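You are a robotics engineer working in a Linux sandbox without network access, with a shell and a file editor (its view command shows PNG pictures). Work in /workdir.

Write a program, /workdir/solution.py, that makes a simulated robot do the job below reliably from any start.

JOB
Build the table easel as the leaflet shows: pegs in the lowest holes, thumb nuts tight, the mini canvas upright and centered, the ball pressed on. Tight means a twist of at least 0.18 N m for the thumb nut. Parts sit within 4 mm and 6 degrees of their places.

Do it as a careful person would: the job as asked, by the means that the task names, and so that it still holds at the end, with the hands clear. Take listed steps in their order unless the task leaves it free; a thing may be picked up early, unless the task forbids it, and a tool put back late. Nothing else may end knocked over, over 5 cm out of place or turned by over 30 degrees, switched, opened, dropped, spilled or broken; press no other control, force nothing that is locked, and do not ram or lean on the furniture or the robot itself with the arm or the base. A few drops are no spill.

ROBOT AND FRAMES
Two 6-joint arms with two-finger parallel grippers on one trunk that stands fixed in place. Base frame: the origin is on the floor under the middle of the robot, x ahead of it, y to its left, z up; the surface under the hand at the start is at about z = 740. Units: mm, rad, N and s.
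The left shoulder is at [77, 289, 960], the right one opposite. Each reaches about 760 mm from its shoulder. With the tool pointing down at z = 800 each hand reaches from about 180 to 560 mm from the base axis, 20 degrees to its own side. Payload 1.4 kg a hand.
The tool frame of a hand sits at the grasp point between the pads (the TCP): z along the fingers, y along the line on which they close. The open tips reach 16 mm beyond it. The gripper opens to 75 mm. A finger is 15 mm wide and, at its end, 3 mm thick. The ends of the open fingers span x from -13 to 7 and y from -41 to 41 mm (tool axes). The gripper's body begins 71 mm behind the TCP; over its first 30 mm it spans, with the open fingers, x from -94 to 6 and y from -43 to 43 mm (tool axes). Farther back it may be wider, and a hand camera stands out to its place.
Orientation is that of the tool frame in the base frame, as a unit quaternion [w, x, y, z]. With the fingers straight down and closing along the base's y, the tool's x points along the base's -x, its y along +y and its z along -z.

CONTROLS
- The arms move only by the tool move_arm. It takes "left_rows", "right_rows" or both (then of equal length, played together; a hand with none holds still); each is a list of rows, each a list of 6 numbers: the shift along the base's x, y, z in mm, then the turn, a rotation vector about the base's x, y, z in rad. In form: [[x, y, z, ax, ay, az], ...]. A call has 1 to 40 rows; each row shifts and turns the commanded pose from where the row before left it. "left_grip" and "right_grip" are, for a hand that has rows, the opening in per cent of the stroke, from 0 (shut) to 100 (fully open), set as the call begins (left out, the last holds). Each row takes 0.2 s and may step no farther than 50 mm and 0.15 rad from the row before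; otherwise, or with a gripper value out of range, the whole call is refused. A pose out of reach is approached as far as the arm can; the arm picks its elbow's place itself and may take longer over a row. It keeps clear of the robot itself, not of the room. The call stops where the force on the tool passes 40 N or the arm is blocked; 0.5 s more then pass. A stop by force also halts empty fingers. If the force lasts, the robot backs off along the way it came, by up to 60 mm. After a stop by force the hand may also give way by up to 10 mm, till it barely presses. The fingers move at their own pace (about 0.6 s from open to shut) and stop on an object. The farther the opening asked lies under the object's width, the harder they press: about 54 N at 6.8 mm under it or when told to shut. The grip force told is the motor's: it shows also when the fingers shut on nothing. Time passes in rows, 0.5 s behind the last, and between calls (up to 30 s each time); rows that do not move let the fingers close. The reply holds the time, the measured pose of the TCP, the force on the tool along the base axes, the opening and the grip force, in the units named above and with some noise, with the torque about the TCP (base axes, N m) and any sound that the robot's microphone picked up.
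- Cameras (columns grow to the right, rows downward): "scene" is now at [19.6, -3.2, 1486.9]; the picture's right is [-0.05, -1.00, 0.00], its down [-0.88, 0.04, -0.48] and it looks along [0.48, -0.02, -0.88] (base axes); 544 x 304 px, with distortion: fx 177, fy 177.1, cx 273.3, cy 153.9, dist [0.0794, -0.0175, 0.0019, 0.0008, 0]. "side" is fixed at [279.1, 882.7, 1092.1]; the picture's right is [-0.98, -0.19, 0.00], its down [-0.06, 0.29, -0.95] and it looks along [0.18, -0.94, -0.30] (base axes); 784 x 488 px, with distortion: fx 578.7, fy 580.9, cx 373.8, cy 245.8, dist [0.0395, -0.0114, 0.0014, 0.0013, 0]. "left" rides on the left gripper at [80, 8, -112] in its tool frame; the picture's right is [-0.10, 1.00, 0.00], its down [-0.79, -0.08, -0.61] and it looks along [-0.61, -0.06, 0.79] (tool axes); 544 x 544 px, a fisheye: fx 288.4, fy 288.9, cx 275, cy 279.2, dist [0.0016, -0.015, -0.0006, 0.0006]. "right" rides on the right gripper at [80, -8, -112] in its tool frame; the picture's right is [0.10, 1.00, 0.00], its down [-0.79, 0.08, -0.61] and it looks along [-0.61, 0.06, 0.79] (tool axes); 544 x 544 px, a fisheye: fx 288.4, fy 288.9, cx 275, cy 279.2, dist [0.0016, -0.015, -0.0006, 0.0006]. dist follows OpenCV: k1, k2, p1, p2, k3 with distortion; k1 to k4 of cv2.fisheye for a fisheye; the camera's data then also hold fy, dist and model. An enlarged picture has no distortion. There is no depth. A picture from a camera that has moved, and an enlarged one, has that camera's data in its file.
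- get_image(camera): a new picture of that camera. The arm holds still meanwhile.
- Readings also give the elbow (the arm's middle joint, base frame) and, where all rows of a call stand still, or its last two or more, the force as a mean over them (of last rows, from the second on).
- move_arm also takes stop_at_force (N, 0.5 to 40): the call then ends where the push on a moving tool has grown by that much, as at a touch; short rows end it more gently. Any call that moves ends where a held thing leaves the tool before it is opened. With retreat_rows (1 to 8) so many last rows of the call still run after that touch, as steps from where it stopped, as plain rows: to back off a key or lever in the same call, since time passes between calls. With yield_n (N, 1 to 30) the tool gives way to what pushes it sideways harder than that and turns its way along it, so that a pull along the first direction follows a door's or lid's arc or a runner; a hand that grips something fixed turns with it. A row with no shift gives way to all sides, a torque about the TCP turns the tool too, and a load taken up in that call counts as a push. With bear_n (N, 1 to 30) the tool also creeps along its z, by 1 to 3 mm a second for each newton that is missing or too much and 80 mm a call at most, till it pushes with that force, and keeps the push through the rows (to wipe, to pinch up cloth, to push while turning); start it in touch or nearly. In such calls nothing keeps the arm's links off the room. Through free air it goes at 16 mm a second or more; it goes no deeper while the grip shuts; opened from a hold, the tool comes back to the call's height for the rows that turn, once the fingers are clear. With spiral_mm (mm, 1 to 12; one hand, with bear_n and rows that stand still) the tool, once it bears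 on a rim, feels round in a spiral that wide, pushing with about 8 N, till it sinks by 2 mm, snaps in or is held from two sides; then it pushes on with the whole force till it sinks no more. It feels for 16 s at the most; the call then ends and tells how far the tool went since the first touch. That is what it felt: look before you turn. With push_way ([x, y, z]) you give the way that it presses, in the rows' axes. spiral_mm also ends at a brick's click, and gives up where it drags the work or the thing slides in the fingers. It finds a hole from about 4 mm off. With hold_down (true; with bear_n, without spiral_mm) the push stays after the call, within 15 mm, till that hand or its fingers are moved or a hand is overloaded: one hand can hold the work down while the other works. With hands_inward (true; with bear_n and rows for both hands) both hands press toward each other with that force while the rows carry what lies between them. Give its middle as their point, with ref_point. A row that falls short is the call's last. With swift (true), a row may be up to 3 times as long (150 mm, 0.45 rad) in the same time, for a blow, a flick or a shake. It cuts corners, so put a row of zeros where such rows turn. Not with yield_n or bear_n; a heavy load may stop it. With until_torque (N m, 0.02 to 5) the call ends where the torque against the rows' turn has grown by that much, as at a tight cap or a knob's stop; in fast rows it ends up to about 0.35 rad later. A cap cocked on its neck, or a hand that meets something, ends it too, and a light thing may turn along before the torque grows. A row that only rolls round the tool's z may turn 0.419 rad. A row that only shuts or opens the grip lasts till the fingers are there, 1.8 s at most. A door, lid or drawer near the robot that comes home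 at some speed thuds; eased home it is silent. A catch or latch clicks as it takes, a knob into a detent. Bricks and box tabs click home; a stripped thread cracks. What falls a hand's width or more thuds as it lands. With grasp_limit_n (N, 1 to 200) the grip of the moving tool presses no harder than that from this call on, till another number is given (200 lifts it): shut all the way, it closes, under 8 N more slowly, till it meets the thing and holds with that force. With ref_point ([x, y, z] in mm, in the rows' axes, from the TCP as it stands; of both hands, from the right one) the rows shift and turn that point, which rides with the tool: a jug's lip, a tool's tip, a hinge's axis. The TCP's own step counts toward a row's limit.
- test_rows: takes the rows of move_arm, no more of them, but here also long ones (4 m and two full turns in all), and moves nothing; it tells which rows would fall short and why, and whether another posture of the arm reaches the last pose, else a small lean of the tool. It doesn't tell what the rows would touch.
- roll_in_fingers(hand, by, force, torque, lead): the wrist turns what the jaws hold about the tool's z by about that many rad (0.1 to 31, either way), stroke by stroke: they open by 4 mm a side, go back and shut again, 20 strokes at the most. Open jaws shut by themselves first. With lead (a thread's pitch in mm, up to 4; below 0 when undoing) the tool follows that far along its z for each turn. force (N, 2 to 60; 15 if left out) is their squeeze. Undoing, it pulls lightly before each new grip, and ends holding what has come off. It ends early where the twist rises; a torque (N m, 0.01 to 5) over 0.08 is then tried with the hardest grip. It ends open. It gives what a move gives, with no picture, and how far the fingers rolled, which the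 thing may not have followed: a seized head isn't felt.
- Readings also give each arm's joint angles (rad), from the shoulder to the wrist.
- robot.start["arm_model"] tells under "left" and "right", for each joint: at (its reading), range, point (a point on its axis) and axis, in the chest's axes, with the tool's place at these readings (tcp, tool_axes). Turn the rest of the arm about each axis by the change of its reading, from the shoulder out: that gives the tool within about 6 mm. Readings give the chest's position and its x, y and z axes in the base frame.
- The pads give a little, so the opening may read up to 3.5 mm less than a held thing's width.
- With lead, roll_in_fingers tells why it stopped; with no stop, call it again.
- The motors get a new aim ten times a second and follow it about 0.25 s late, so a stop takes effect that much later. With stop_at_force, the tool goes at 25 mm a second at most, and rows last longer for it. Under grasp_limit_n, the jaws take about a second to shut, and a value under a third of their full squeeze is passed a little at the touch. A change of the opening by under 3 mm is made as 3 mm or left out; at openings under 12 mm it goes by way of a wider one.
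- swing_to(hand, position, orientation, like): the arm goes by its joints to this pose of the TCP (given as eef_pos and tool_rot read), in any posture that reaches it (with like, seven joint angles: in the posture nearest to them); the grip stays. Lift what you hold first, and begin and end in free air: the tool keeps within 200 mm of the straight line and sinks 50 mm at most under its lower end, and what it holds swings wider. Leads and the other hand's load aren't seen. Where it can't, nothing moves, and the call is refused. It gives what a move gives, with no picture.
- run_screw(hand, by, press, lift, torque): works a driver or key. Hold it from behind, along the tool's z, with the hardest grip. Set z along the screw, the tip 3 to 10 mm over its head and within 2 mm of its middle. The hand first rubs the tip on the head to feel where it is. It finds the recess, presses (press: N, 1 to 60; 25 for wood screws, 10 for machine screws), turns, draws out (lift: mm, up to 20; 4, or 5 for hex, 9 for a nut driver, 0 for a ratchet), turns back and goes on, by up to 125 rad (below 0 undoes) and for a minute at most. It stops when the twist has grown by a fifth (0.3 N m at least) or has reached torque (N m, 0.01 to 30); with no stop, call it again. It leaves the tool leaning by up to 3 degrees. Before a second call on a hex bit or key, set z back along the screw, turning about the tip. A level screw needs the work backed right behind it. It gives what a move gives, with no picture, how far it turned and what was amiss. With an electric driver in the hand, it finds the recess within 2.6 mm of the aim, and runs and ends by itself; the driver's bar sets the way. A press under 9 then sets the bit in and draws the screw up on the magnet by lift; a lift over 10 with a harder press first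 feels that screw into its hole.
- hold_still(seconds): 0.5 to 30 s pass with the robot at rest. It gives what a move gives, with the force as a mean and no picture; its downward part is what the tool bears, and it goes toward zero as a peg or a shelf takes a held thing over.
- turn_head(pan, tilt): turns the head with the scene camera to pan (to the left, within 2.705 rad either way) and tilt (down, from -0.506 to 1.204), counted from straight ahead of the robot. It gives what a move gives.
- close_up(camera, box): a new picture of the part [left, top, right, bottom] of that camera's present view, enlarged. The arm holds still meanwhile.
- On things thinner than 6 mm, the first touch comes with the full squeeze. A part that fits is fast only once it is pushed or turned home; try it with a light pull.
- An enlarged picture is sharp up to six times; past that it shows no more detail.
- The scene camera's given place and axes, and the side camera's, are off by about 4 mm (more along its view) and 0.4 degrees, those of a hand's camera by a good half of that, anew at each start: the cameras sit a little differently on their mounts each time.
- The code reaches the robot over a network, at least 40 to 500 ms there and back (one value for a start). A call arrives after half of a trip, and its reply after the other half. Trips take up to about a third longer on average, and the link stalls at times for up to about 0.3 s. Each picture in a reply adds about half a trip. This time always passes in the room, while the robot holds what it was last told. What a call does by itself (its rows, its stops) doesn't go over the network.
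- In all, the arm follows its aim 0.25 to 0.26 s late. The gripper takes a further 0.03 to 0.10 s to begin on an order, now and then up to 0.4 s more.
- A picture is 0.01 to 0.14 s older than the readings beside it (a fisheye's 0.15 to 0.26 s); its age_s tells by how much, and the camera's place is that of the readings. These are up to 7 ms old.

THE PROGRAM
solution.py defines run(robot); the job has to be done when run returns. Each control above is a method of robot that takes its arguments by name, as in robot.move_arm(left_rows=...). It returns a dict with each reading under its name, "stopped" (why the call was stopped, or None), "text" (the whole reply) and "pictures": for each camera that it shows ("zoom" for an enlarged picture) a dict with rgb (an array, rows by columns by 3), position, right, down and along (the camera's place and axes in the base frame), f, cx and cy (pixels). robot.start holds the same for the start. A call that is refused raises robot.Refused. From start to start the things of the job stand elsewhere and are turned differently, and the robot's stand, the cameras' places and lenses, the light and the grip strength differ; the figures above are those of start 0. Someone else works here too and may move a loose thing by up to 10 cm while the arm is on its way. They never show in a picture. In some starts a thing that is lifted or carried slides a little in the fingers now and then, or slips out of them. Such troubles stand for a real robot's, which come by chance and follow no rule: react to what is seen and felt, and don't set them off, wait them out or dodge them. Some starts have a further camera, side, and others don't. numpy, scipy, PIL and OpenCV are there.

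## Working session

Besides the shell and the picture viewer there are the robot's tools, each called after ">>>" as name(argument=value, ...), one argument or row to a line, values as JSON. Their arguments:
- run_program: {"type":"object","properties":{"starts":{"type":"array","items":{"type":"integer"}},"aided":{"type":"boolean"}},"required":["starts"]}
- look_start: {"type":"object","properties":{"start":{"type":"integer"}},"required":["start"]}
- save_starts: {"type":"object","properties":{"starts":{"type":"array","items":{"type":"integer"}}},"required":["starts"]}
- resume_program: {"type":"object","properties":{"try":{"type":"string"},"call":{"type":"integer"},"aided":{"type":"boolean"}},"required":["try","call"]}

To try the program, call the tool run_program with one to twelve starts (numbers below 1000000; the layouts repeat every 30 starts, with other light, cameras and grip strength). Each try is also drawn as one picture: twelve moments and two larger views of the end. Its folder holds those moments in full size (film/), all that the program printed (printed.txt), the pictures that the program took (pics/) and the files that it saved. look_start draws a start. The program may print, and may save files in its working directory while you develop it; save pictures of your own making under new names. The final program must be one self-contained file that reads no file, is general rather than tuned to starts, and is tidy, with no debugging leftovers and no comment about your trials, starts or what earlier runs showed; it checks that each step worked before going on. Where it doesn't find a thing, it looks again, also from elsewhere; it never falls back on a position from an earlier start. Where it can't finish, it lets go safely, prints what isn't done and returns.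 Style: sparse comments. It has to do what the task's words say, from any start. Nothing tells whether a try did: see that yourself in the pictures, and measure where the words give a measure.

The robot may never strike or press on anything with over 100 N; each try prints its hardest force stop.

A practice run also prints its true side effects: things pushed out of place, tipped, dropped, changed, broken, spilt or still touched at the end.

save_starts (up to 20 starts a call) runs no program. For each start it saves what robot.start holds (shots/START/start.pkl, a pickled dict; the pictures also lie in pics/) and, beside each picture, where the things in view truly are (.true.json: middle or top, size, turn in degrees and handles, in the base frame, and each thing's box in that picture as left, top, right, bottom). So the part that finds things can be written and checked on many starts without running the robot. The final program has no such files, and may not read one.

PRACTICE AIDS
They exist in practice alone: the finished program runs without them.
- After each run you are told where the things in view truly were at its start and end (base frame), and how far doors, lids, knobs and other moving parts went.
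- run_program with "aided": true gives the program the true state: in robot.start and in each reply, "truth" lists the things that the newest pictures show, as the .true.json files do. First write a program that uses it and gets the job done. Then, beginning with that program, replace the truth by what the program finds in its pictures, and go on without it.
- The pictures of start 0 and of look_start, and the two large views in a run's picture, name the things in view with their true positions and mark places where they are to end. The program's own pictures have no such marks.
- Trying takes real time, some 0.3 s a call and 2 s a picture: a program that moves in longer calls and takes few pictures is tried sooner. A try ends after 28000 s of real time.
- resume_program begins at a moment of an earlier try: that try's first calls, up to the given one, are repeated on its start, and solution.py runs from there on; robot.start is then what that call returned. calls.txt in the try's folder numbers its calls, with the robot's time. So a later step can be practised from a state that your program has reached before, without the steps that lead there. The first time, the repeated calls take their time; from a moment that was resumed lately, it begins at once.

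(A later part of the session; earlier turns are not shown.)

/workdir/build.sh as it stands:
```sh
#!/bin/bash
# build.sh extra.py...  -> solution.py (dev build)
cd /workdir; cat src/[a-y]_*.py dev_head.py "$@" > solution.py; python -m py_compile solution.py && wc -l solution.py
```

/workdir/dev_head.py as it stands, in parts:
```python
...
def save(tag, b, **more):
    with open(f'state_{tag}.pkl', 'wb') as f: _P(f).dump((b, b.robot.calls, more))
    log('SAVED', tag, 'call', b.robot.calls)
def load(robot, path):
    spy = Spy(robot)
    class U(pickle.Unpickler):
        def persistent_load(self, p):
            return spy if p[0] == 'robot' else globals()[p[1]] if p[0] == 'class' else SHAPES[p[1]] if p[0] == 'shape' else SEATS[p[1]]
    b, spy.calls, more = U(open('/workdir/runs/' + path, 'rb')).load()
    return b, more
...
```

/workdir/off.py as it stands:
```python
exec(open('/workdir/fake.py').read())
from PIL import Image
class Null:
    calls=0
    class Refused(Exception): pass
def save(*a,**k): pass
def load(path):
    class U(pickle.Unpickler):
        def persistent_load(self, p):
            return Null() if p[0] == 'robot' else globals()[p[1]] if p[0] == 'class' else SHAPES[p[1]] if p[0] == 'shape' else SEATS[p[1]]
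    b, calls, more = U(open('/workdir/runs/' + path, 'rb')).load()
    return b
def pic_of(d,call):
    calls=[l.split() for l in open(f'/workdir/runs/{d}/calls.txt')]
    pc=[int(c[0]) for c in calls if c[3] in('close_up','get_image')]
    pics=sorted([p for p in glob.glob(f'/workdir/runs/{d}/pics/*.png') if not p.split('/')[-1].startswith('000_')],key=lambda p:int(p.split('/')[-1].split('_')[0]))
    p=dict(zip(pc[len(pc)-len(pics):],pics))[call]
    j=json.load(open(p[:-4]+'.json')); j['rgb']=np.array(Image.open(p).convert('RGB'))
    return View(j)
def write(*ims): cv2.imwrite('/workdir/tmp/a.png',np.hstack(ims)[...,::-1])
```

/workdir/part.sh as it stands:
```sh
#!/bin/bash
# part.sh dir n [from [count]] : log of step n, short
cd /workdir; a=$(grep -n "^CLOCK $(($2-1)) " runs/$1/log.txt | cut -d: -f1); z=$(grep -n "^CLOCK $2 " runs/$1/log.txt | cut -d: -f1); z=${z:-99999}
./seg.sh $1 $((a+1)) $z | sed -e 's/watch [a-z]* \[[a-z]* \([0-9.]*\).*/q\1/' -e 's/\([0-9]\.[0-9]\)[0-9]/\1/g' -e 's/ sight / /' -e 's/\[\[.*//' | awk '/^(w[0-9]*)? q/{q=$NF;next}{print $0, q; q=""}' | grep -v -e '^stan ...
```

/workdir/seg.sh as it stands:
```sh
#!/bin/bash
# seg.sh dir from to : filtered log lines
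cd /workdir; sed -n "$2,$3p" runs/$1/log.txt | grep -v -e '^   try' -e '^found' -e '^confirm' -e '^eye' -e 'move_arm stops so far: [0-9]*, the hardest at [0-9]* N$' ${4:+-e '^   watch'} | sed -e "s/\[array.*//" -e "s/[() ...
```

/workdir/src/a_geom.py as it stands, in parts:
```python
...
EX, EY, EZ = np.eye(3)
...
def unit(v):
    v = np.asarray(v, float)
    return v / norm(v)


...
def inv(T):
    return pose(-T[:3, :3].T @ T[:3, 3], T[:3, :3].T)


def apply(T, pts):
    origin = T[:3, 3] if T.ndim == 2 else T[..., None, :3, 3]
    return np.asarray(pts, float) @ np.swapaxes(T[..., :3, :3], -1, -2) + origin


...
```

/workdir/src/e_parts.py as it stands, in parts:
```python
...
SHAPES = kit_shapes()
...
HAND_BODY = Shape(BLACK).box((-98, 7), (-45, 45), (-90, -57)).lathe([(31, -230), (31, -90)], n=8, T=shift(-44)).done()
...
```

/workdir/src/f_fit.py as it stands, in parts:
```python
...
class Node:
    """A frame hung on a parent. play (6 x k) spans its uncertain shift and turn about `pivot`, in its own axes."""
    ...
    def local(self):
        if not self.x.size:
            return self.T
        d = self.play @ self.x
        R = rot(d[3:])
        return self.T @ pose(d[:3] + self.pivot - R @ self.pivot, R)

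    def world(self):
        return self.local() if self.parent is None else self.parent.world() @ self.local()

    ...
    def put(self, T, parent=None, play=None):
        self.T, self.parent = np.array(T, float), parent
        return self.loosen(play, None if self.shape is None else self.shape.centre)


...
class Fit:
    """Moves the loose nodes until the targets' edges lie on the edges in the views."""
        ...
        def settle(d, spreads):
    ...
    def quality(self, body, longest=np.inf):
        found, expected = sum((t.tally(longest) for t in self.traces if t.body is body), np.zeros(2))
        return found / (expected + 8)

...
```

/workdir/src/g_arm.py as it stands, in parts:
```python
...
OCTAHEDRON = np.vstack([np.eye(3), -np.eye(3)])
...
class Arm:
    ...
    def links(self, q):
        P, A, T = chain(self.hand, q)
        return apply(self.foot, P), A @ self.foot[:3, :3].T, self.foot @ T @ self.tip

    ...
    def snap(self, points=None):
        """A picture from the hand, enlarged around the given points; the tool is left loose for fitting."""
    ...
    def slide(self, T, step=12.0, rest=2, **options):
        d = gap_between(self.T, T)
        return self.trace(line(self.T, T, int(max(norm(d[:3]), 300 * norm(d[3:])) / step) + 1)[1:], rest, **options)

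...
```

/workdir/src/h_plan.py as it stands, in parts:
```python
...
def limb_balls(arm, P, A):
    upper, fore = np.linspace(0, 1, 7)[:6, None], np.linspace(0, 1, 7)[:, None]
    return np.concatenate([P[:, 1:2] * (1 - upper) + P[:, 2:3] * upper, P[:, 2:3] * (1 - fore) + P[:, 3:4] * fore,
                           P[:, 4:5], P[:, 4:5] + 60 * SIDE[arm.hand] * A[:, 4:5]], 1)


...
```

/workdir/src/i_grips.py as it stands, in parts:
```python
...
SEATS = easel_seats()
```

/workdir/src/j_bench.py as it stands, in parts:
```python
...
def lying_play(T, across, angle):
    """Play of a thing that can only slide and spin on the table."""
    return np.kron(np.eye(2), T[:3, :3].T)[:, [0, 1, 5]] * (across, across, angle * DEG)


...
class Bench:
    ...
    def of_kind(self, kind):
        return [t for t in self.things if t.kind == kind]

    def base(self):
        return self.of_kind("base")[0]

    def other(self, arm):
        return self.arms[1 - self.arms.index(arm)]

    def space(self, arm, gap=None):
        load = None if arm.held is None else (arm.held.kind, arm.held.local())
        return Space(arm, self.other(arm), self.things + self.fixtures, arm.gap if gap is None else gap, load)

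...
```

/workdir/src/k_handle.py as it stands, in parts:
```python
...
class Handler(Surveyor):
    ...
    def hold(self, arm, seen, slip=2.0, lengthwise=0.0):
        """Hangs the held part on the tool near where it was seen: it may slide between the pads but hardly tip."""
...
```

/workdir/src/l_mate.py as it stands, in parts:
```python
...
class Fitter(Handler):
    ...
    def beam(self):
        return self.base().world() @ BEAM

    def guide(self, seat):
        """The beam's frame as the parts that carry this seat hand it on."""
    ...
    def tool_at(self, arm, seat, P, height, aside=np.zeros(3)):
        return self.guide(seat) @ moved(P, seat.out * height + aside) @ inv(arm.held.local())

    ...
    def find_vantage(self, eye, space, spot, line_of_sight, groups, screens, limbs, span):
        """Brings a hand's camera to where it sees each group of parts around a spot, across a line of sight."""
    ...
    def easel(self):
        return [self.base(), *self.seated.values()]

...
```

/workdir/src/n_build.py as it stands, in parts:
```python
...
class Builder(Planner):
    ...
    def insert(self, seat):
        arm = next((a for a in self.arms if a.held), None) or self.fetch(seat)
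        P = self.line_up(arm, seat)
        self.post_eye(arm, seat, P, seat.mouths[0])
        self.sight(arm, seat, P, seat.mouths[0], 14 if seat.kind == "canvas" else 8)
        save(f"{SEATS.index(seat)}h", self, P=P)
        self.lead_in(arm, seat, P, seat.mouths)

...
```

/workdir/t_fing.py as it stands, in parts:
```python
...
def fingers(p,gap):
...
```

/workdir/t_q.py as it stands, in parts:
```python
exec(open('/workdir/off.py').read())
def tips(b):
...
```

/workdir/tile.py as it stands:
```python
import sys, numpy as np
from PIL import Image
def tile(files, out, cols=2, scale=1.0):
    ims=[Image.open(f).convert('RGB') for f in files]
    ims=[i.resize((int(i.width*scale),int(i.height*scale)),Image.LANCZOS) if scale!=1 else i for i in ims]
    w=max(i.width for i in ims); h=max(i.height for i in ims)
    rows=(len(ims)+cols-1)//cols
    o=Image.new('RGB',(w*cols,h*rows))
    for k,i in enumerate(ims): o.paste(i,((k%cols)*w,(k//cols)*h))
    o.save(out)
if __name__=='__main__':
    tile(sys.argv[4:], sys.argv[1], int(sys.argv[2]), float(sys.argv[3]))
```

View /workdir/tmp/a.png

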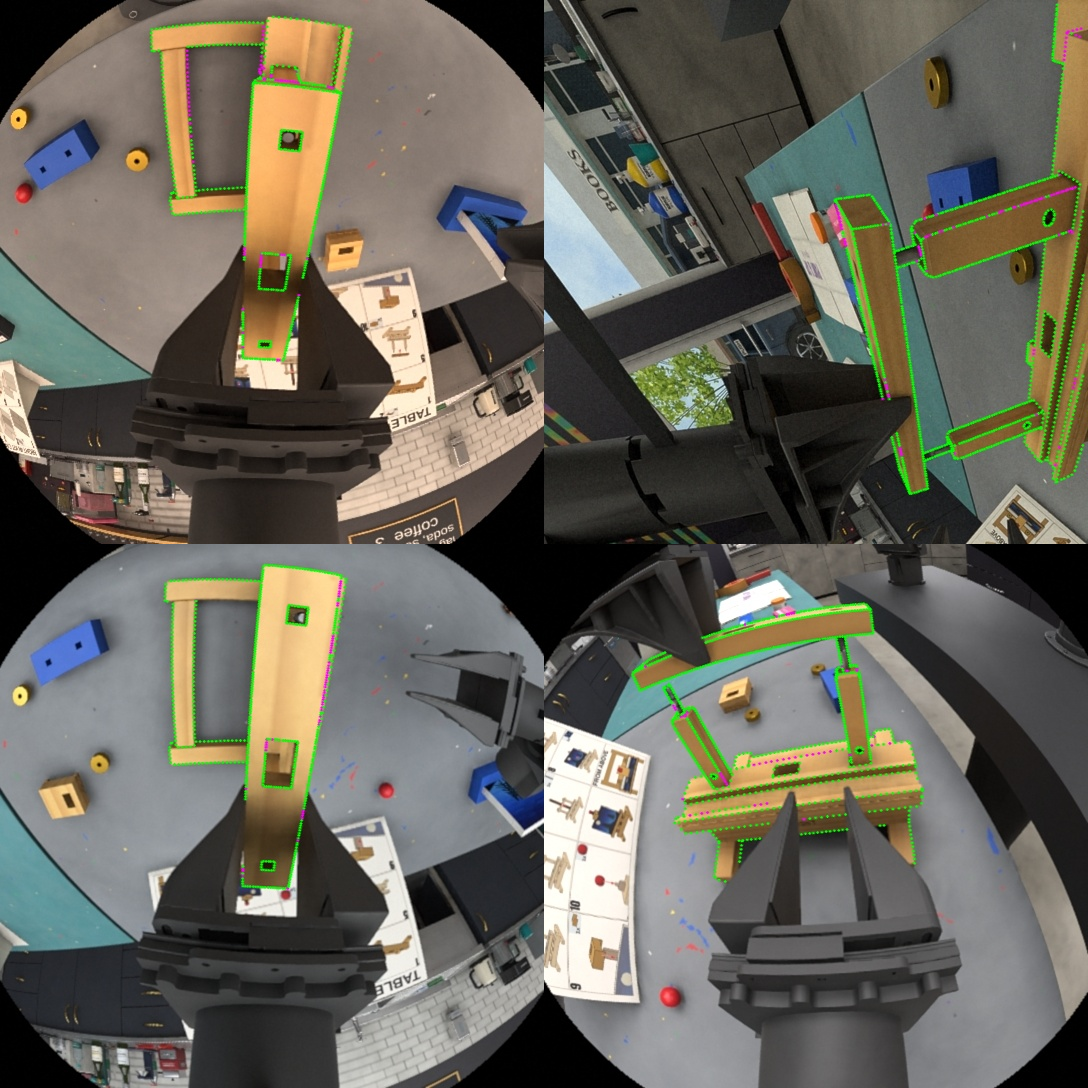

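```bash
cd /workdir && ./seg.sh 039_start8 92 137 | cut -c1-130; echo; ./seg.sh 039_start17 205 250 1 | cut -c1-130; python tile.py tmp/a.png 2 0.9 runs/039_start8/w001.jpg runs/039_start8/w002.jpg $(ls runs/039_start17/w*.jpg | tail -1)
```

```text
SITE [324.5 25. 740. ] 165.0 24.835856978161498
look ledge 0.95 [1.46 0.73 1.44] [-1.05 0.6 0. 0. 0. -0.27] [ 0.05 -0.01 0.72 0.05 -0.01 0. ]
look ledge 0.95 [1.46] [ 0.27 -0.45 0. 0. 0. 0.04] [-0.1 -0.15 0.2 0.1 -0.03 0. ]
at grip [-0.14 -0.21 -0.04 0.12 -0.01 -0.05] None [-1.63 -1.15 1.09]
shut 55.7 56 [-0.69 -0.52 1.88]
hold ledge 0.95 [-0.41 0.16 0.01 -0.98 0.1 0.11] 55.7
hold ledge 0.95 [ 0.06 0.21 0.07 -1.27 0.06 0.07] 55.7
put None [-5.62 1.3 4.98] [ 0.65 0.3 2.01 0.24 -0.1 -0.02]
HEMMED peg
look peg 0.12 [0.2 0.17 0.18] [ 1.26 -0. -0.61 0. 1.41 -0. ] [ 0.06 0. -0.04 0. 0. 0. ]
w1TROUBLE the peg isnt where it was 
SAVED t67 call 67
stand 0.9447158964773679
HEMMED peg
look peg 0.88 [1.33 0.58 1.31] [ 2.6 -0. -1.67 0. 5.52 -0. ] [ 0.28 0.03 -0.29 -0. 0.01 -0.01]
look peg 0.88 [1.33] [ 0.08 0. 0.13 -0. -0.04 0. ] [ 0.08 -0.05 -0.15 0. 0. -0. ]
at grip [ 0.61 -1.57 0.7 -0. -0.04 -0.16] None [0.39 0.12 0.91]
shut 36.1 38 [-1.37 -2.01 0.78]
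hold peg 0.31 [-1.95 0.49 0.01 0.03 0.08 0.28] 36.1
hold peg 0.32 [-2.33 -4.26 0.07 -0.02 0.48 -0.19] 36.1
hold peg 0.3 [-3.05 -6.05 0.09 -0.01 -0.06 -4.39] 36.1
w2TROUBLE the peg isnt in the fingers as it should be 
SAVED t86 call 86
hold peg 0.28 [ 0.78 -0.24 0.25 -0.1 0.04 -0.15] 36.1
hold peg 0.27 [-1.09 -1.46 0.17 -0.12 -0.16 0.78] 36.1
hold peg 0.27 [-1.61 -3.2 0.18 -0.06 -0.22 -1.85] 36.1
w3TROUBLE the peg isnt in the fingers as it should be 
SAVED t91 call 91

w15 sight [-1.23 -1.32 -1.43 0.7 0.36 -0.46] at 10 [ 1.1 3.4 -0.6]
 rivals [ 1.45 6. 9. 12. ] [1.4 0.7 0.64 0.56]
w16 seated [-0.77 -1.52 0.33 0.73 -0.07 0.1 ]
SAVED 3 call 204
CLOCK 2 peg 366 44 [020] [010] [0-10]
DIRECT peg left 1000.0 [[0.0 -1.0 0.0 -0.0] [0.71 0.0 0.71 -10.51] [-0.71 -0.0 0.71 -7.51]]
STAGED right 3.12 array[ 349.47 -259.87 747.04]
look peg 0.89 [1.35 0.57 1.33] [-0.36 0. 0.02 0. 0.26 -0. ] [-0.03 -0.01 -0.17 0. -0.05 0. ]
look peg 0.94 [1.43] [ 0.07 0. 0.34 -0. -0. 0. ] [ 0.07 0.03 0.22 -0. -0.07 0. ]
at grip [-1.12 0.52 0.38 -0.11 0.07 -0.03] None [-0.78 -0.72 1.37]
shut 12.7 14 [-0.7 -0.75 0.77]
hold peg 0.93 [-0.29 -0.06 1.01 -1.73 -0.04 0.09] 12.7
hold peg 0.2 [ 0. -0.48 0.82 -0.26 0.01 -0.01] 4.3
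hold peg 0.4 [-0.07 -2.89 1.77 2.18 -0.68 0.03] 4.3
hold peg 0.24 [ 0. -2.14 2.23 7.99 -0.02 -0. ] 4.3
w17TROUBLE the peg isnt in the fingers as it should be 
SAVED t215 call 215
hold peg 0.17 [ 0.03 -0.09 0.6 0.69 0.17 -0.02] 4.3
hold peg 0.25 [ 0.01 -1.97 3.79 1.58 -0.01 -0. ] 4.3
hold peg 0.55 [-0.03 -7.29 -0.81 12.25 -0.47 -0.03] 4.3
 # 223 move_arm stopped in row 5 right hand: the force on the tool changed by as much as was asked; the commanded pose now lies on
put stopped in row 5 right hand: the force on the tool changed by as much as was asked; the commanded pose now lies on the rows li
stand 0.9427596463133988
DIRECT peg left 1000.0 [[0.97 0.0 0.26 -4.29] [-0.0 -1.0 0.0 0.0] [0.26 -0.0 -0.97 19.01]]
STAGED None
TROUBLE no grip gets the peg to its place 
SAVED t232 call 232
stand 0.9421617389890341
```

View /workdir/tmp/a.png

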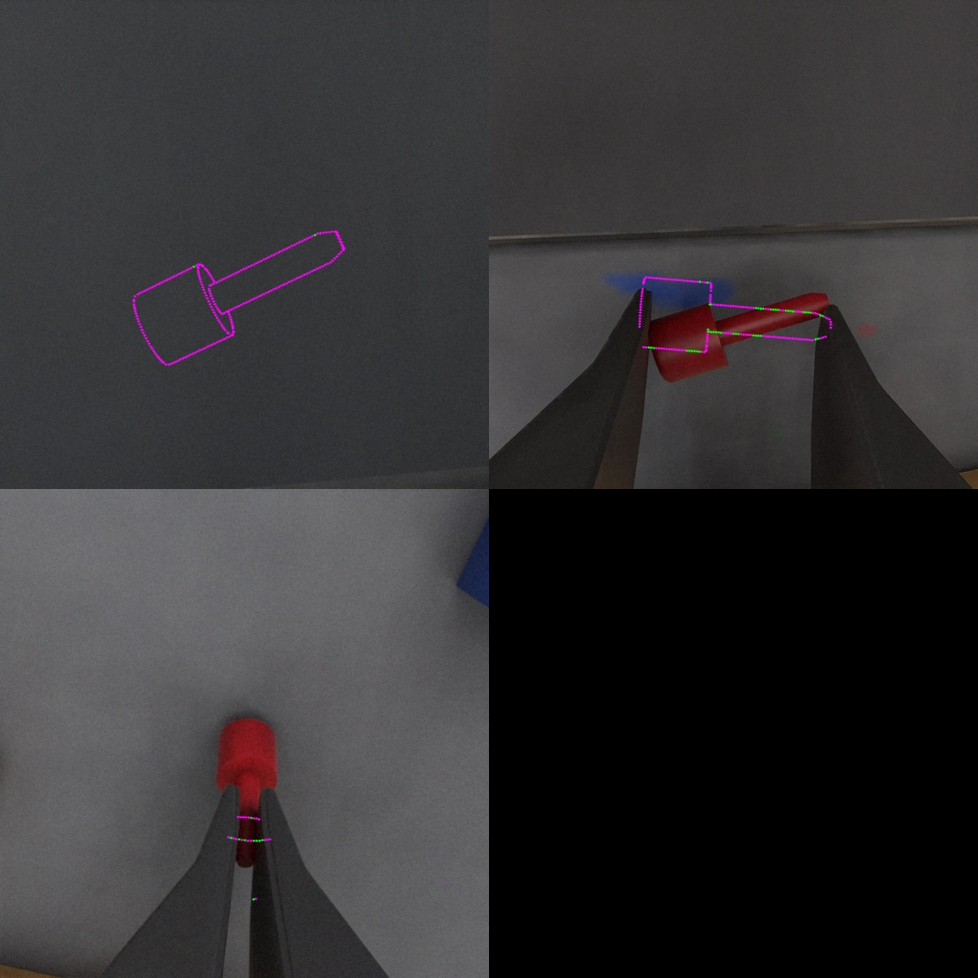

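```bash
cd /workdir && ls x*.py *.sh; grep -h "SAVED 5h" runs/039_start{15,12,5,3,19}/log.txt; cat > x14.py <<'EOF'
def run(robot):
    b, more = load(robot, 'DIR/state_5h.pkl')
    P, seat = more['P'], SEATS[5]
    arm = [a for a in b.arms if a.held][0]; eye = b.other(arm); thing = arm.held
    stages = b.stages(arm, seat, P)
    for h in (12, 8): arm.slide(b.tool_at(arm, *stages[0], seat.mouths[0] + h), 5, 1, trust=0.6)
    shots = []
    def shoot(a):
        spots = [apply(b.guide(seat), seat.lead + x * EX + 20 * EZ) for x in (-65, 65)]
        for pts in (None, spots[0] + 55 * OCTAHEDRON, spots[1] + 55 * OCTAHEDRON):
            v = a.snap(pts); v.smooth = None
            shots.append((a.hand, v, a.tool.T, a.tool.play, a.lens.T, a.fingers.shape))
    shoot(arm); shoot(eye)
    G = b.guide(seat); spot = apply(G, seat.lead + 20 * EZ)
    for los in (G[:3, 0], G[:3, 1], unit(G[:3, 0] + G[:3, 1]), unit(G[:3, 0] - G[:3, 1])):
        groups = [[(t.kind, t.world()) for t in b.of_kind('upright')], [('rail', thing.world())]]
        limbs = limb_balls(arm, *arm.links(arm.q[None])[:2])[0]
        if b.find_vantage(eye, b.space(eye), spot, los, groups, b.things + [arm.fingers, arm.body], limbs, 80): shoot(eye)
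    save('exp', b, shots=shots, P=P)
EOF
sed 's/DIR/039_start15/' x14.py > xr.py; ./build.sh xr.py
```

```text
build.sh
lastlog.sh
part.sh
seg.sh
summ.sh
x1.py
x10.py
x11.py
x12.py
x13.py
x2.py
x3.py
x4.py
x5.py
x6.py
x7.py
x8.py
x9.py
xall.py
SAVED 5h call 335
SAVED 5h call 460
SAVED 5h call 584
SAVED 5h call 690
SAVED 5h call 812
SAVED 5h call 315
SAVED 5h call 436
SAVED 5h call 334
SAVED 5h call 494
SAVED 5h call 295
SAVED 5h call 325
2716 solution.py
```

>>> resume_program(
  try="039_start15",
  call=335,
  aided=true,
)

```text
start 15: the program ran to its end; ended at 818 s after 24 calls; force stops 0; side effects: kit easel rail is still touched; picture: runs/040_start15/film.png
truly, at the start (base frame, mm): easel base middle [370.0, 235.0, 764.0], turned -169.0 degrees; easel upright middle [374.0, 481.0, 748.0], turned -4.0 degrees; ledge peg middle [528.0, 34.0, 747.0], turned 144.0 degrees; easel upright middle [454.0, 516.0, 748.0], turned 14.0 degrees; ledge peg middle [544.0, -110.0, 747.0], turned -32.0 degrees; canvas ledge middle [379.0, 32.0, 750.0], turned 11.0 degrees; cross rail middle [559.0, -227.0, 748.0], turned -113.0 degrees; easel mast middle [286.0, 540.0, 746.0], turned -13.0 degrees; mini canvas middle [577.0, 428.0, 821.0], turned -109.0 degrees; canvas clamp middle [582.0, 138.0, 753.0], turned 82.0 degrees; thumb nut middle [359.0, -73.0, 747.0], turned -97.0 degrees; thumb nut middle [242.0, -177.0, 747.0], turned 7.0 degrees; mast ball middle [325.0, -234.0, 751.0], turned 103.0 degrees; peg holder middle [310.0, -150.0, 755.0], turned -90.0 degrees; canvas holder middle [578.0, 428.0, 755.0], turned -109.0 degrees
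truly, at the end (base frame, mm): easel base middle [360.0, 49.0, 764.0], turned 165.0 degrees; easel upright middle [300.0, 77.0, 848.0], turned -15.0 degrees; ledge peg middle [429.0, 53.0, 803.0], turned 156.0 degrees; easel upright middle [426.0, 42.0, 848.0], turned -15.0 degrees; ledge peg middle [304.0, 88.0, 803.0], turned 162.0 degrees; canvas ledge middle [369.0, 78.0, 821.0], turned 164.0 degrees; cross rail middle [356.0, 42.0, 956.0], turned 164.0 degrees; easel mast middle [286.0, 540.0, 746.0], turned -13.0 degrees; mini canvas middle [577.0, 428.0, 821.0], turned -109.0 degrees; canvas clamp middle [582.0, 138.0, 753.0], turned 82.0 degrees; thumb nut middle [359.0, -73.0, 747.0], turned -97.0 degrees; thumb nut middle [242.0, -177.0, 747.0], turned 7.0 degrees; mast ball middle [325.0, -234.0, 751.0], turned 103.0 degrees; peg holder middle [310.0, -150.0, 755.0], turned -90.0 degrees; canvas holder middle [578.0, 428.0, 755.0], turned -109.0 degrees; leaflet middle [771.0, 64.0, 873.0], turned -94.0 degrees
```

```bash
cd /workdir && sed -i 's/save(f"{SEATS.index(seat)}h", self, P=P)/save(f"{SEATS.index(seat)}h{self.robot.calls}", self, P=P)/' src/n_build.py && cat > t_rail.py <<'EOF'
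exec(open('/workdir/off.py').read())
class U(pickle.Unpickler):
    def persistent_load(self, p):
        return Null() if p[0] == 'robot' else globals()[p[1]] if p[0] == 'class' else SHAPES[p[1]] if p[0] == 'shape' else SEATS[p[1]]
b, _, more = U(open(f'runs/{sys.argv[1]}/state_exp.pkl', 'rb')).load()
P, seat = more['P'], SEATS[5]
arm = [a for a in b.arms if a.held][0]; thing = arm.held; base = b.base()
posts = []
for i, (hand, v, T, play, lens, fshape) in enumerate(more['shots']):
    if i % 3 == 0:
        tool = arm.tool if i == 0 else Node(T)
        posts.append(dict(tool=tool, T=T, play=play, views=[], hands=[Node(np.eye(4), tool, fshape), Node(np.eye(4), tool, HAND_BODY)], lens=Node(lens, tool)))
    v.smooth = v.rgb.astype(np.float32); v.node = posts[-1]['lens']; posts[-1]['views'].append(v)
targets = [thing, *b.easel()]
def fit(sel, reach=5, keep=False):
    views = [posts[i]['views'][k] for i, k in sel]
    before = [(t, t.local()) for t in targets]
    for p in posts: p['tool'].put(p['T'], play=p['play'])
    base.put(base.local(), play=lying_play(base.local(), reach / 3, reach / 6))
    for s in b.seated: b.settle(s)
    b.hold(arm, thing.local(), reach / 6)
    hands = [h for i in {0, *(i for i, _ in sel)} for h in posts[i]['hands']]
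    f = Fit(views, targets, b.things + hands, reach)
    out = []
    for i, x in enumerate((-65, 65)):
        up = b.seated[SEATS[i]]
        hole = apply(thing.world() @ inv(P), seat.lead + x * EX)
        out.append(b.beam()[:3, :3].T @ (hole - apply(up.world(), (0, 0, 176))))
    q = [round(float(f.quality(t)), 2) for t in targets[:4]]
    if keep:
        for t in targets: t.put(t.local(), t.parent)
        for p in posts: p['T'] = p['tool'].world()
    else:
        for t, T in before: t.put(T, t.parent)
    return np.concatenate(out), q, f, views
n = len(posts)
for r in (20, 10, 5): fit([(i, 0) for i in range(n)], r, True)
ref, q, f, views = fit([(i, k) for i in range(n) for k in range(3)], 4, True)
print('ref', ref, q)
for i in range(1, n):
    c = apply(inv(b.beam()), posts[i]['lens'].world()[:3, 3]) - seat.lead
    print('eye', i, c.round(0))
    print('   whole', fit([(0, 0), (i, 0)])[0] - ref)
    print('   zoom ', np.r_[fit([(0, 1), (i, 1)])[0][:3], fit([(0, 2), (i, 2)])[0][3:]] - ref)
    print('   both ', fit([(0, 0), (i, 1), (i, 2)])[0] - ref)
ims = [cv2.resize(overlay_fit(f, v), (400, 400)) for v in views] if 0 else None
EOF
python t_rail.py 040_start15
```

```text
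ref [ 2.25 -0.89 17.94  1.36  0.47  8.39] [0.71, 0.82, 0.73, 0.8]
eye 1 [ -21. -259.   14.]
   whole [ 0.46 -2.    1.44  2.68 -1.32  0.75]
   zoom  [ 0.37 -2.21  1.31 -0.75  0.82  0.79]
   both  [ 0.52 -1.72  1.3  -1.06 -0.49  0.6 ]
eye 2 [ 159. -198.   57.]
   whole [ 1.48 -1.67  1.08  0.32 -0.87  0.46]
   zoom  [-0.72  0.63 -0.23 -0.47  1.08 -0.12]
   both  [-0.55  0.42 -0.18 -0.49  0.77 -0.29]
eye 3 [  49. -252.   63.]
   whole [ 0.75 -2.39  0.64 -0.23 -0.43  0.44]
   zoom  [-0.38  0.62 -0.13  0.26  0.91  0.36]
   both  [-0.09 -0.09 -0.02 -0.17 -0.1  -0.03]
eye 4 [ 180. -209.   50.]
   whole [ 1.53 -1.49  0.77 -0.04 -0.2   0.21]
   zoom  [ 0.    0.05  0.08 -0.3   0.95 -0.04]
   both  [-0.31  0.29  0.3  -0.24  0.77 -0.  ]
eye 5 [ -30. -200.   66.]
   whole [ 0.72 -1.9   1.3  -0.18 -0.63  0.67]
   zoom  [-0.64  2.24  0.56  0.55  0.8  -0.07]
   both  [ 0.29 -0.81  0.55  0.35  0.43 -0.  ]
```

```bash
cd /workdir && sed 's/DIR/039_start3/' x14.py > xr.py; ./build.sh xr.py; ./part.sh 039_start3 5 | grep -c MISS;  ./part.sh 039_start19 5 1 200| grep -c MISS; for d in runs/036_*; do echo -n "$(./part.sh ${d#runs/} 5 1 400 | grep -c MISS) "; done; echo; for d in runs/039_*; do echo -n "$(./part.sh ${d#runs/} 5 1 400 | grep -c MISS) "; done; echo;  for d in runs/039_*; do echo -n "$( (./part.sh ${d#runs/} 6 1 400; ./part.sh ${d#runs/} 7 1 400) | grep -c MISS) "; done
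```

```text
2716 solution.py
4
0
0 1 0 5 1 1 4 1 3 0 0 10 
0 5 1 20 1 0 0 0 4 8 0 0 
0 0 0 4 0 0 1 5 2 0 0 0 
```

>>> resume_program(
  try="039_start3",
  call=295,
  aided=true,
)

```text
start 3: the program ran to its end; ended at 626 s after 25 calls; force stops 0; side effects: kit easel rail is still touched; picture: runs/041_start3/film.png
truly, at the start (base frame, mm): easel base middle [486.0, 133.0, 764.0], turned -156.0 degrees; easel upright middle [363.0, 415.0, 748.0], turned 0.0 degrees; ledge peg middle [492.0, -24.0, 747.0], turned -146.0 degrees; easel upright middle [436.0, 426.0, 748.0], turned 24.0 degrees; ledge peg middle [395.0, -169.0, 747.0], turned 33.0 degrees; canvas ledge middle [410.0, -91.0, 750.0], turned 179.0 degrees; cross rail middle [527.0, -323.0, 748.0], turned 169.0 degrees; easel mast middle [302.0, 467.0, 746.0], turned 3.0 degrees; mini canvas middle [600.0, 466.0, 821.0], turned -121.0 degrees; canvas clamp middle [589.0, -83.0, 753.0], turned 146.0 degrees; thumb nut middle [445.0, -241.0, 747.0], turned -155.0 degrees; thumb nut middle [311.0, -10.0, 747.0], turned 108.0 degrees; mast ball middle [389.0, -232.0, 751.0], turned 161.0 degrees; peg holder middle [310.0, -200.0, 755.0], turned -90.0 degrees
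truly, at the end (base frame, mm): easel base middle [339.0, 47.0, 764.0], turned -180.0 degrees; easel upright middle [274.0, 58.0, 848.0], turned 0.0 degrees; ledge peg middle [274.0, 70.0, 803.0], turned 179.0 degrees; easel upright middle [404.0, 59.0, 848.0], turned 0.0 degrees; ledge peg middle [404.0, 70.0, 803.0], turned 172.0 degrees; canvas ledge middle [339.0, 77.0, 821.0], turned -179.0 degrees; cross rail middle [337.0, 40.0, 957.0], turned 179.0 degrees; easel mast middle [302.0, 467.0, 746.0], turned 3.0 degrees; mini canvas middle [600.0, 466.0, 821.0], turned -121.0 degrees; canvas clamp middle [589.0, -83.0, 753.0], turned 146.0 degrees; thumb nut middle [445.0, -241.0, 747.0], turned -155.0 degrees; thumb nut middle [443.0, 285.0, 747.0], turned -45.0 degrees; mast ball middle [389.0, -232.0, 751.0], turned 161.0 degrees; peg holder middle [310.0, -200.0, 755.0], turned -90.0 degrees; leaflet middle [780.0, 49.0, 873.0], turned -91.0 degrees; canvas holder middle [601.0, 466.0, 755.0], turned -121.0 degrees
```

```bash
cd /workdir && python t_rail.py 041_start3
```

```text
ref [ 0.99  0.2  19.97  0.46 -1.73  8.83] [0.83, 0.85, 0.82, 0.86]
eye 1 [  80. -244.   19.]
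   whole [ 1.44 -2.2   1.23  0.03 -0.01  1.56]
   zoom  [ 0.29 -0.15  0.94  0.14 -0.31  0.56]
   both  [0.03 0.21 1.26 0.12 0.75 0.85]
eye 2 [  36. -204.   35.]
   whole [ 0.79 -1.89  1.48 -0.36 -0.21  1.06]
   zoom  [ 0.56 -0.93  0.18 -0.48 -1.06 -0.06]
   both  [ 0.27 -0.46  0.64 -0.12  0.16  0.29]
eye 3 [ 211. -103.   82.]
   whole [ 2.96 -1.13  1.29  1.86 -0.99  0.62]
   zoom  [-1.65  0.41  0.16  0.52 -0.38  0.25]
   both  [ 1.99 -0.92  0.57 -0.16  0.1   0.02]
eye 4 [  53. -202.   72.]
   whole [ 2.09 -3.29  1.63  0.12 -1.11  0.75]
   zoom  [-0.41  0.63 -0.26  0.39 -0.57  0.35]
   both  [ 1.44 -2.39  0.51  0.09 -0.8  -0.01]
eye 5 [ -88. -175.   44.]
   whole [-0.62 -2.67  1.63 -0.32 -0.15  0.84]
   zoom  [-0.56 -1.89 -0.1  -0.38 -0.07 -0.44]
   both  [-0.7  -2.7   0.34  0.48  0.74 -0.4 ]
```

```bash
cd /workdir && for s in 19 15; do for n in 6 7; do echo "-- $s $n"; ./part.sh 039_start$s $n 1 400 | grep -e '^w[0-9]* *\[' -e '^ *\[' -e MISS -e STIR -e TROUBLE -e seated | head -26 | sed -e 's/ at 11.[0-9]*//' | cut -c1-70 | paste - - ; done; done
```

```text
-- 19 6
w40 [ 1.8 4.2 31.6 0.6 -0.0 -0.9] [-1.1 0.5 -0.6] 	w41 [-0.1 -1.9 17.6 0.1 -0.3 0.0] [ 2.2 -1.8 -0.1] 
w42 [ 0.3 -1.6 15.2 -0.2 -0.1 0.0] [ 1.9 -2.1 0.8] 	w43 [ 0.1 -0.6 13.6 0.0 0.0 -0.1] [ 0.3 -1. -0.8] 
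w44 [-0.5 0.2 11.4 0.6 0.9 -0.1] [ 2.3 -2.2 5.8] 	STIR 
w45 [-0.5 0.0 11.3 0.0 1.0 -0.0] [ 1.6 -1.9 8.0] 	MISS 
w46 [-1.2 0.0 15.4 -0.1 -0.6 0.1] [ 1.2 -0.9 0. ] 	w47 [-0.5 0.2 12.8 0.1 -0.3 -0.0] [ 2. -1.5 0.6] 
w48 [-0.2 0.3 11.4 0.6 0.9 0.1] [ 2.3 -1.9 6.3] 	STIR 
w49 [-0.2 0.3 11.3 1. 1.8 -0.1] [-1.1 -0.2 7.6] 	MISS 
w50 [-4.8 -2.2 15.0 -0.0 -1.1 0.0] [-2. 2.4 -1.7] 	w51 [ 0.9 -0.1 13.0 -0.1 -0.4 -0.0] [ 2.4 -1.7 0.9] 
w52 [ 0.0 0.1 13.7 0.0 -0.2 -0.1 ] [ 1.9 -2.6 0.2] 	w53 [-0.4 -0.1 11.3 0.6 1.4 -0.1] [ 3.1 -3.1 7.7] 
STIR 	w54 [-0.5 0.0 11.3 -0.0 0.9 0.0] [ 1.6 -2.2 9.9] 
MISS 	w55 [-0.6 0.6 14.5 -0.4 -0.9 0.2] [ 1.5 -2.5 1.1] 
w56 [-0.1 0.5 13.5 -0.0 -0.0 -0.2] [ 3.5 -2.3 0.6] 	w57 [ 0.8 0.9 14.3 0.1 -0.0 0.1] [-3.9 4.1 -2.5] 
w58 [ 0.8 -0.0 11.4 1.1 0.5 -0.1] [ 2.9 -4. 8. ] 	STIR 
-- 19 7
w79 [-1.6 -0.5 29.7 1.0 0.0 0.6] [ 0.2 -0.3 0.3] 	w80 [ 0.6 0.2 15.7 -0.0 0.4 0.1] [0.9 1.9 0.6] 
w81 [ 0.2 -0.6 15.4 -0.4 0.0 -0.0] [-1.6 -2.6 -1.6] 	w82 [ 0.0 -0.4 7.5 -0.5 -0.3 -0.2] [1.1 0.7 0.6] 
w83 seated [-0.1 -0.1 6.2 0.0 0.0 -0.0] 	w84 seated [-0.4 -0.0 6.4 -1.3 -0.7 -0.2] 
w85 seated [-0.3 -0.0 6.4 -1.1 -0.7 0.3] 	w86 seated [ 0.1 -0.0 5.4 -0.3 -0.3 0.3] 
w87 seated [ 0.4 -1.2 3.4 -0.4 -0.2 -0.1] 	w88 seated [ 0.3 -0.5 2.4 -0.2 -0.3 -0.0] 
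w89 seated [ 0.2 -0.5 1.2 -0.2 -0.4 0.1] 	w90 seated [ 0.3 -0.9 0. -0.3 -0.5 0.2] 
w91 seated [ 0.0 -0.5 0.4 -0.1 -0.3 -0. ] 	
-- 15 6
w141 [ 0.2 -0.1 31.5 0.2 -0.0 0.7 ] [-0.6 -0.8 -0.1] 	w142 [-0.7 0.9 17.2 0.0 0.1 0.2] [-0.9 -0.2 0.3] 
w143 [-0.9 0.9 14.4 0.1 0.1 0.4] [-1.5 -2.2 -1.5] 	w144 [-0.4 0.4 13.7 -0.2 -0.2 0.1] [-1.6 -2.8 -2. ] 
w145 [-0.7 -0.9 11.4 -0.8 1.3 0.0] [1.1 2.7 3.6] 	STIR 
w146 [-2.3 -1.6 11.3 0.2 1.3 -0.2] [1.7 2.5 5.0] 	MISS 
w147 [-1.8 -0.8 15.2 0.2 -1.2 0.0] [1.2 0.2 0.3] 	w148 [ 0.3 0.1 13.5 -0.2 -0.3 0.3] [-2. -2.7 -2.7] 
w149 [-0.0 -0.2 11.1 -0.4 1.5 0.1] [-3.6 -6.1 -0.1] 	STIR 
w150 [-1.9 -0.4 9.6 -0.2 -0.2 0.0] [-1.6 -1.7 2.6] 	MISS 
w151 [-0.6 0.5 14.8 0.5 -0.0 0.0] [ 0.7 1.5 -0.5] 	w152 [-0.8 -0.0 13.3 0.0 0.1 0.0] [-1.4 0.6 -1.9] 
w153 [-1.0 -0.7 14.0 0.1 0.0 0.0] [-1.5 -3.7 -1.1] 	w154 [-0.9 -2.0 11.3 -0.1 1.2 0.0] [1.7 2.1 3. ] 
STIR 	w155 [-1.2 -2.0 11.2 -0.1 0.9 -0.2] [0.4 0.5 2.7] 
MISS 	w156 [-0.5 -0.6 15.2 0.3 -1.6 0.2] [1.3 1.8 0.9] 
w157 [ 0.2 0.5 13.8 0.2 0.3 0.2] [2. 3.3 0.4] 	w158 [ 0.5 -0.9 15.1 -0.2 0.1 -0.0] [-1.2 -2.1 -1.7] 
w159 [ 0.8 0.6 11.2 -0.5 1.0 -0.1] [-1.7 -1.5 2.3] 	STIR 
-- 15 7
w174 [-0.0 2.9 30.3 0.4 0.3 1.2] [-3.5 -2.7 -1.7] 	w175 [-1.1 0.3 16.2 0.0 -0.0 -0.0] [ 0.8 -0.2 0.1] 
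w176 [-1.0 -0.0 15.1 -0.0 -0.0 -0.3] [1. 0.6 0.5] 	w177 [ 0.4 -0.3 12.9 0.1 0.1 0.0] [-1.5 -1.9 -1.5] 
w178 [-0.0 -0.2 6.5 0.0 0.3 0.1] [-2.5 -1.6 -2.9] 	w179 seated [-0.4 -0.2 6.4 0.0 -0.0 -0.0] 
w180 seated [-0.6 0.0 6.9 -0.3 -0.5 0.1] 	w181 seated [ 0.4 -0.1 6.5 -0.3 -0.5 0.0] 
w182 seated [ 0.0 -0.2 5.2 -0.1 -0.5 0.5] 	w183 seated [ 0.4 -0.2 3.9 -0.3 -0.4 0.0] 
w184 seated [ 0.3 -0.3 2.5 -0.0 -0.5 -0.0] 	w185 seated [ 0.4 -0.6 0.9 -0.4 -0.6 0.2 ] 
w186 seated [ 0.2 -0.4 0.4 -0.2 -0.4 0.0] 	w187 seated [ 0.6 -0.5 0.1 -0.3 -0.6 0. ] 
```

```bash
cd /workdir && python tile.py tmp/a.png 1 1.0 runs/039_start19/w043.jpg runs/039_start15/w148.jpg
```

```text
(no output)
```

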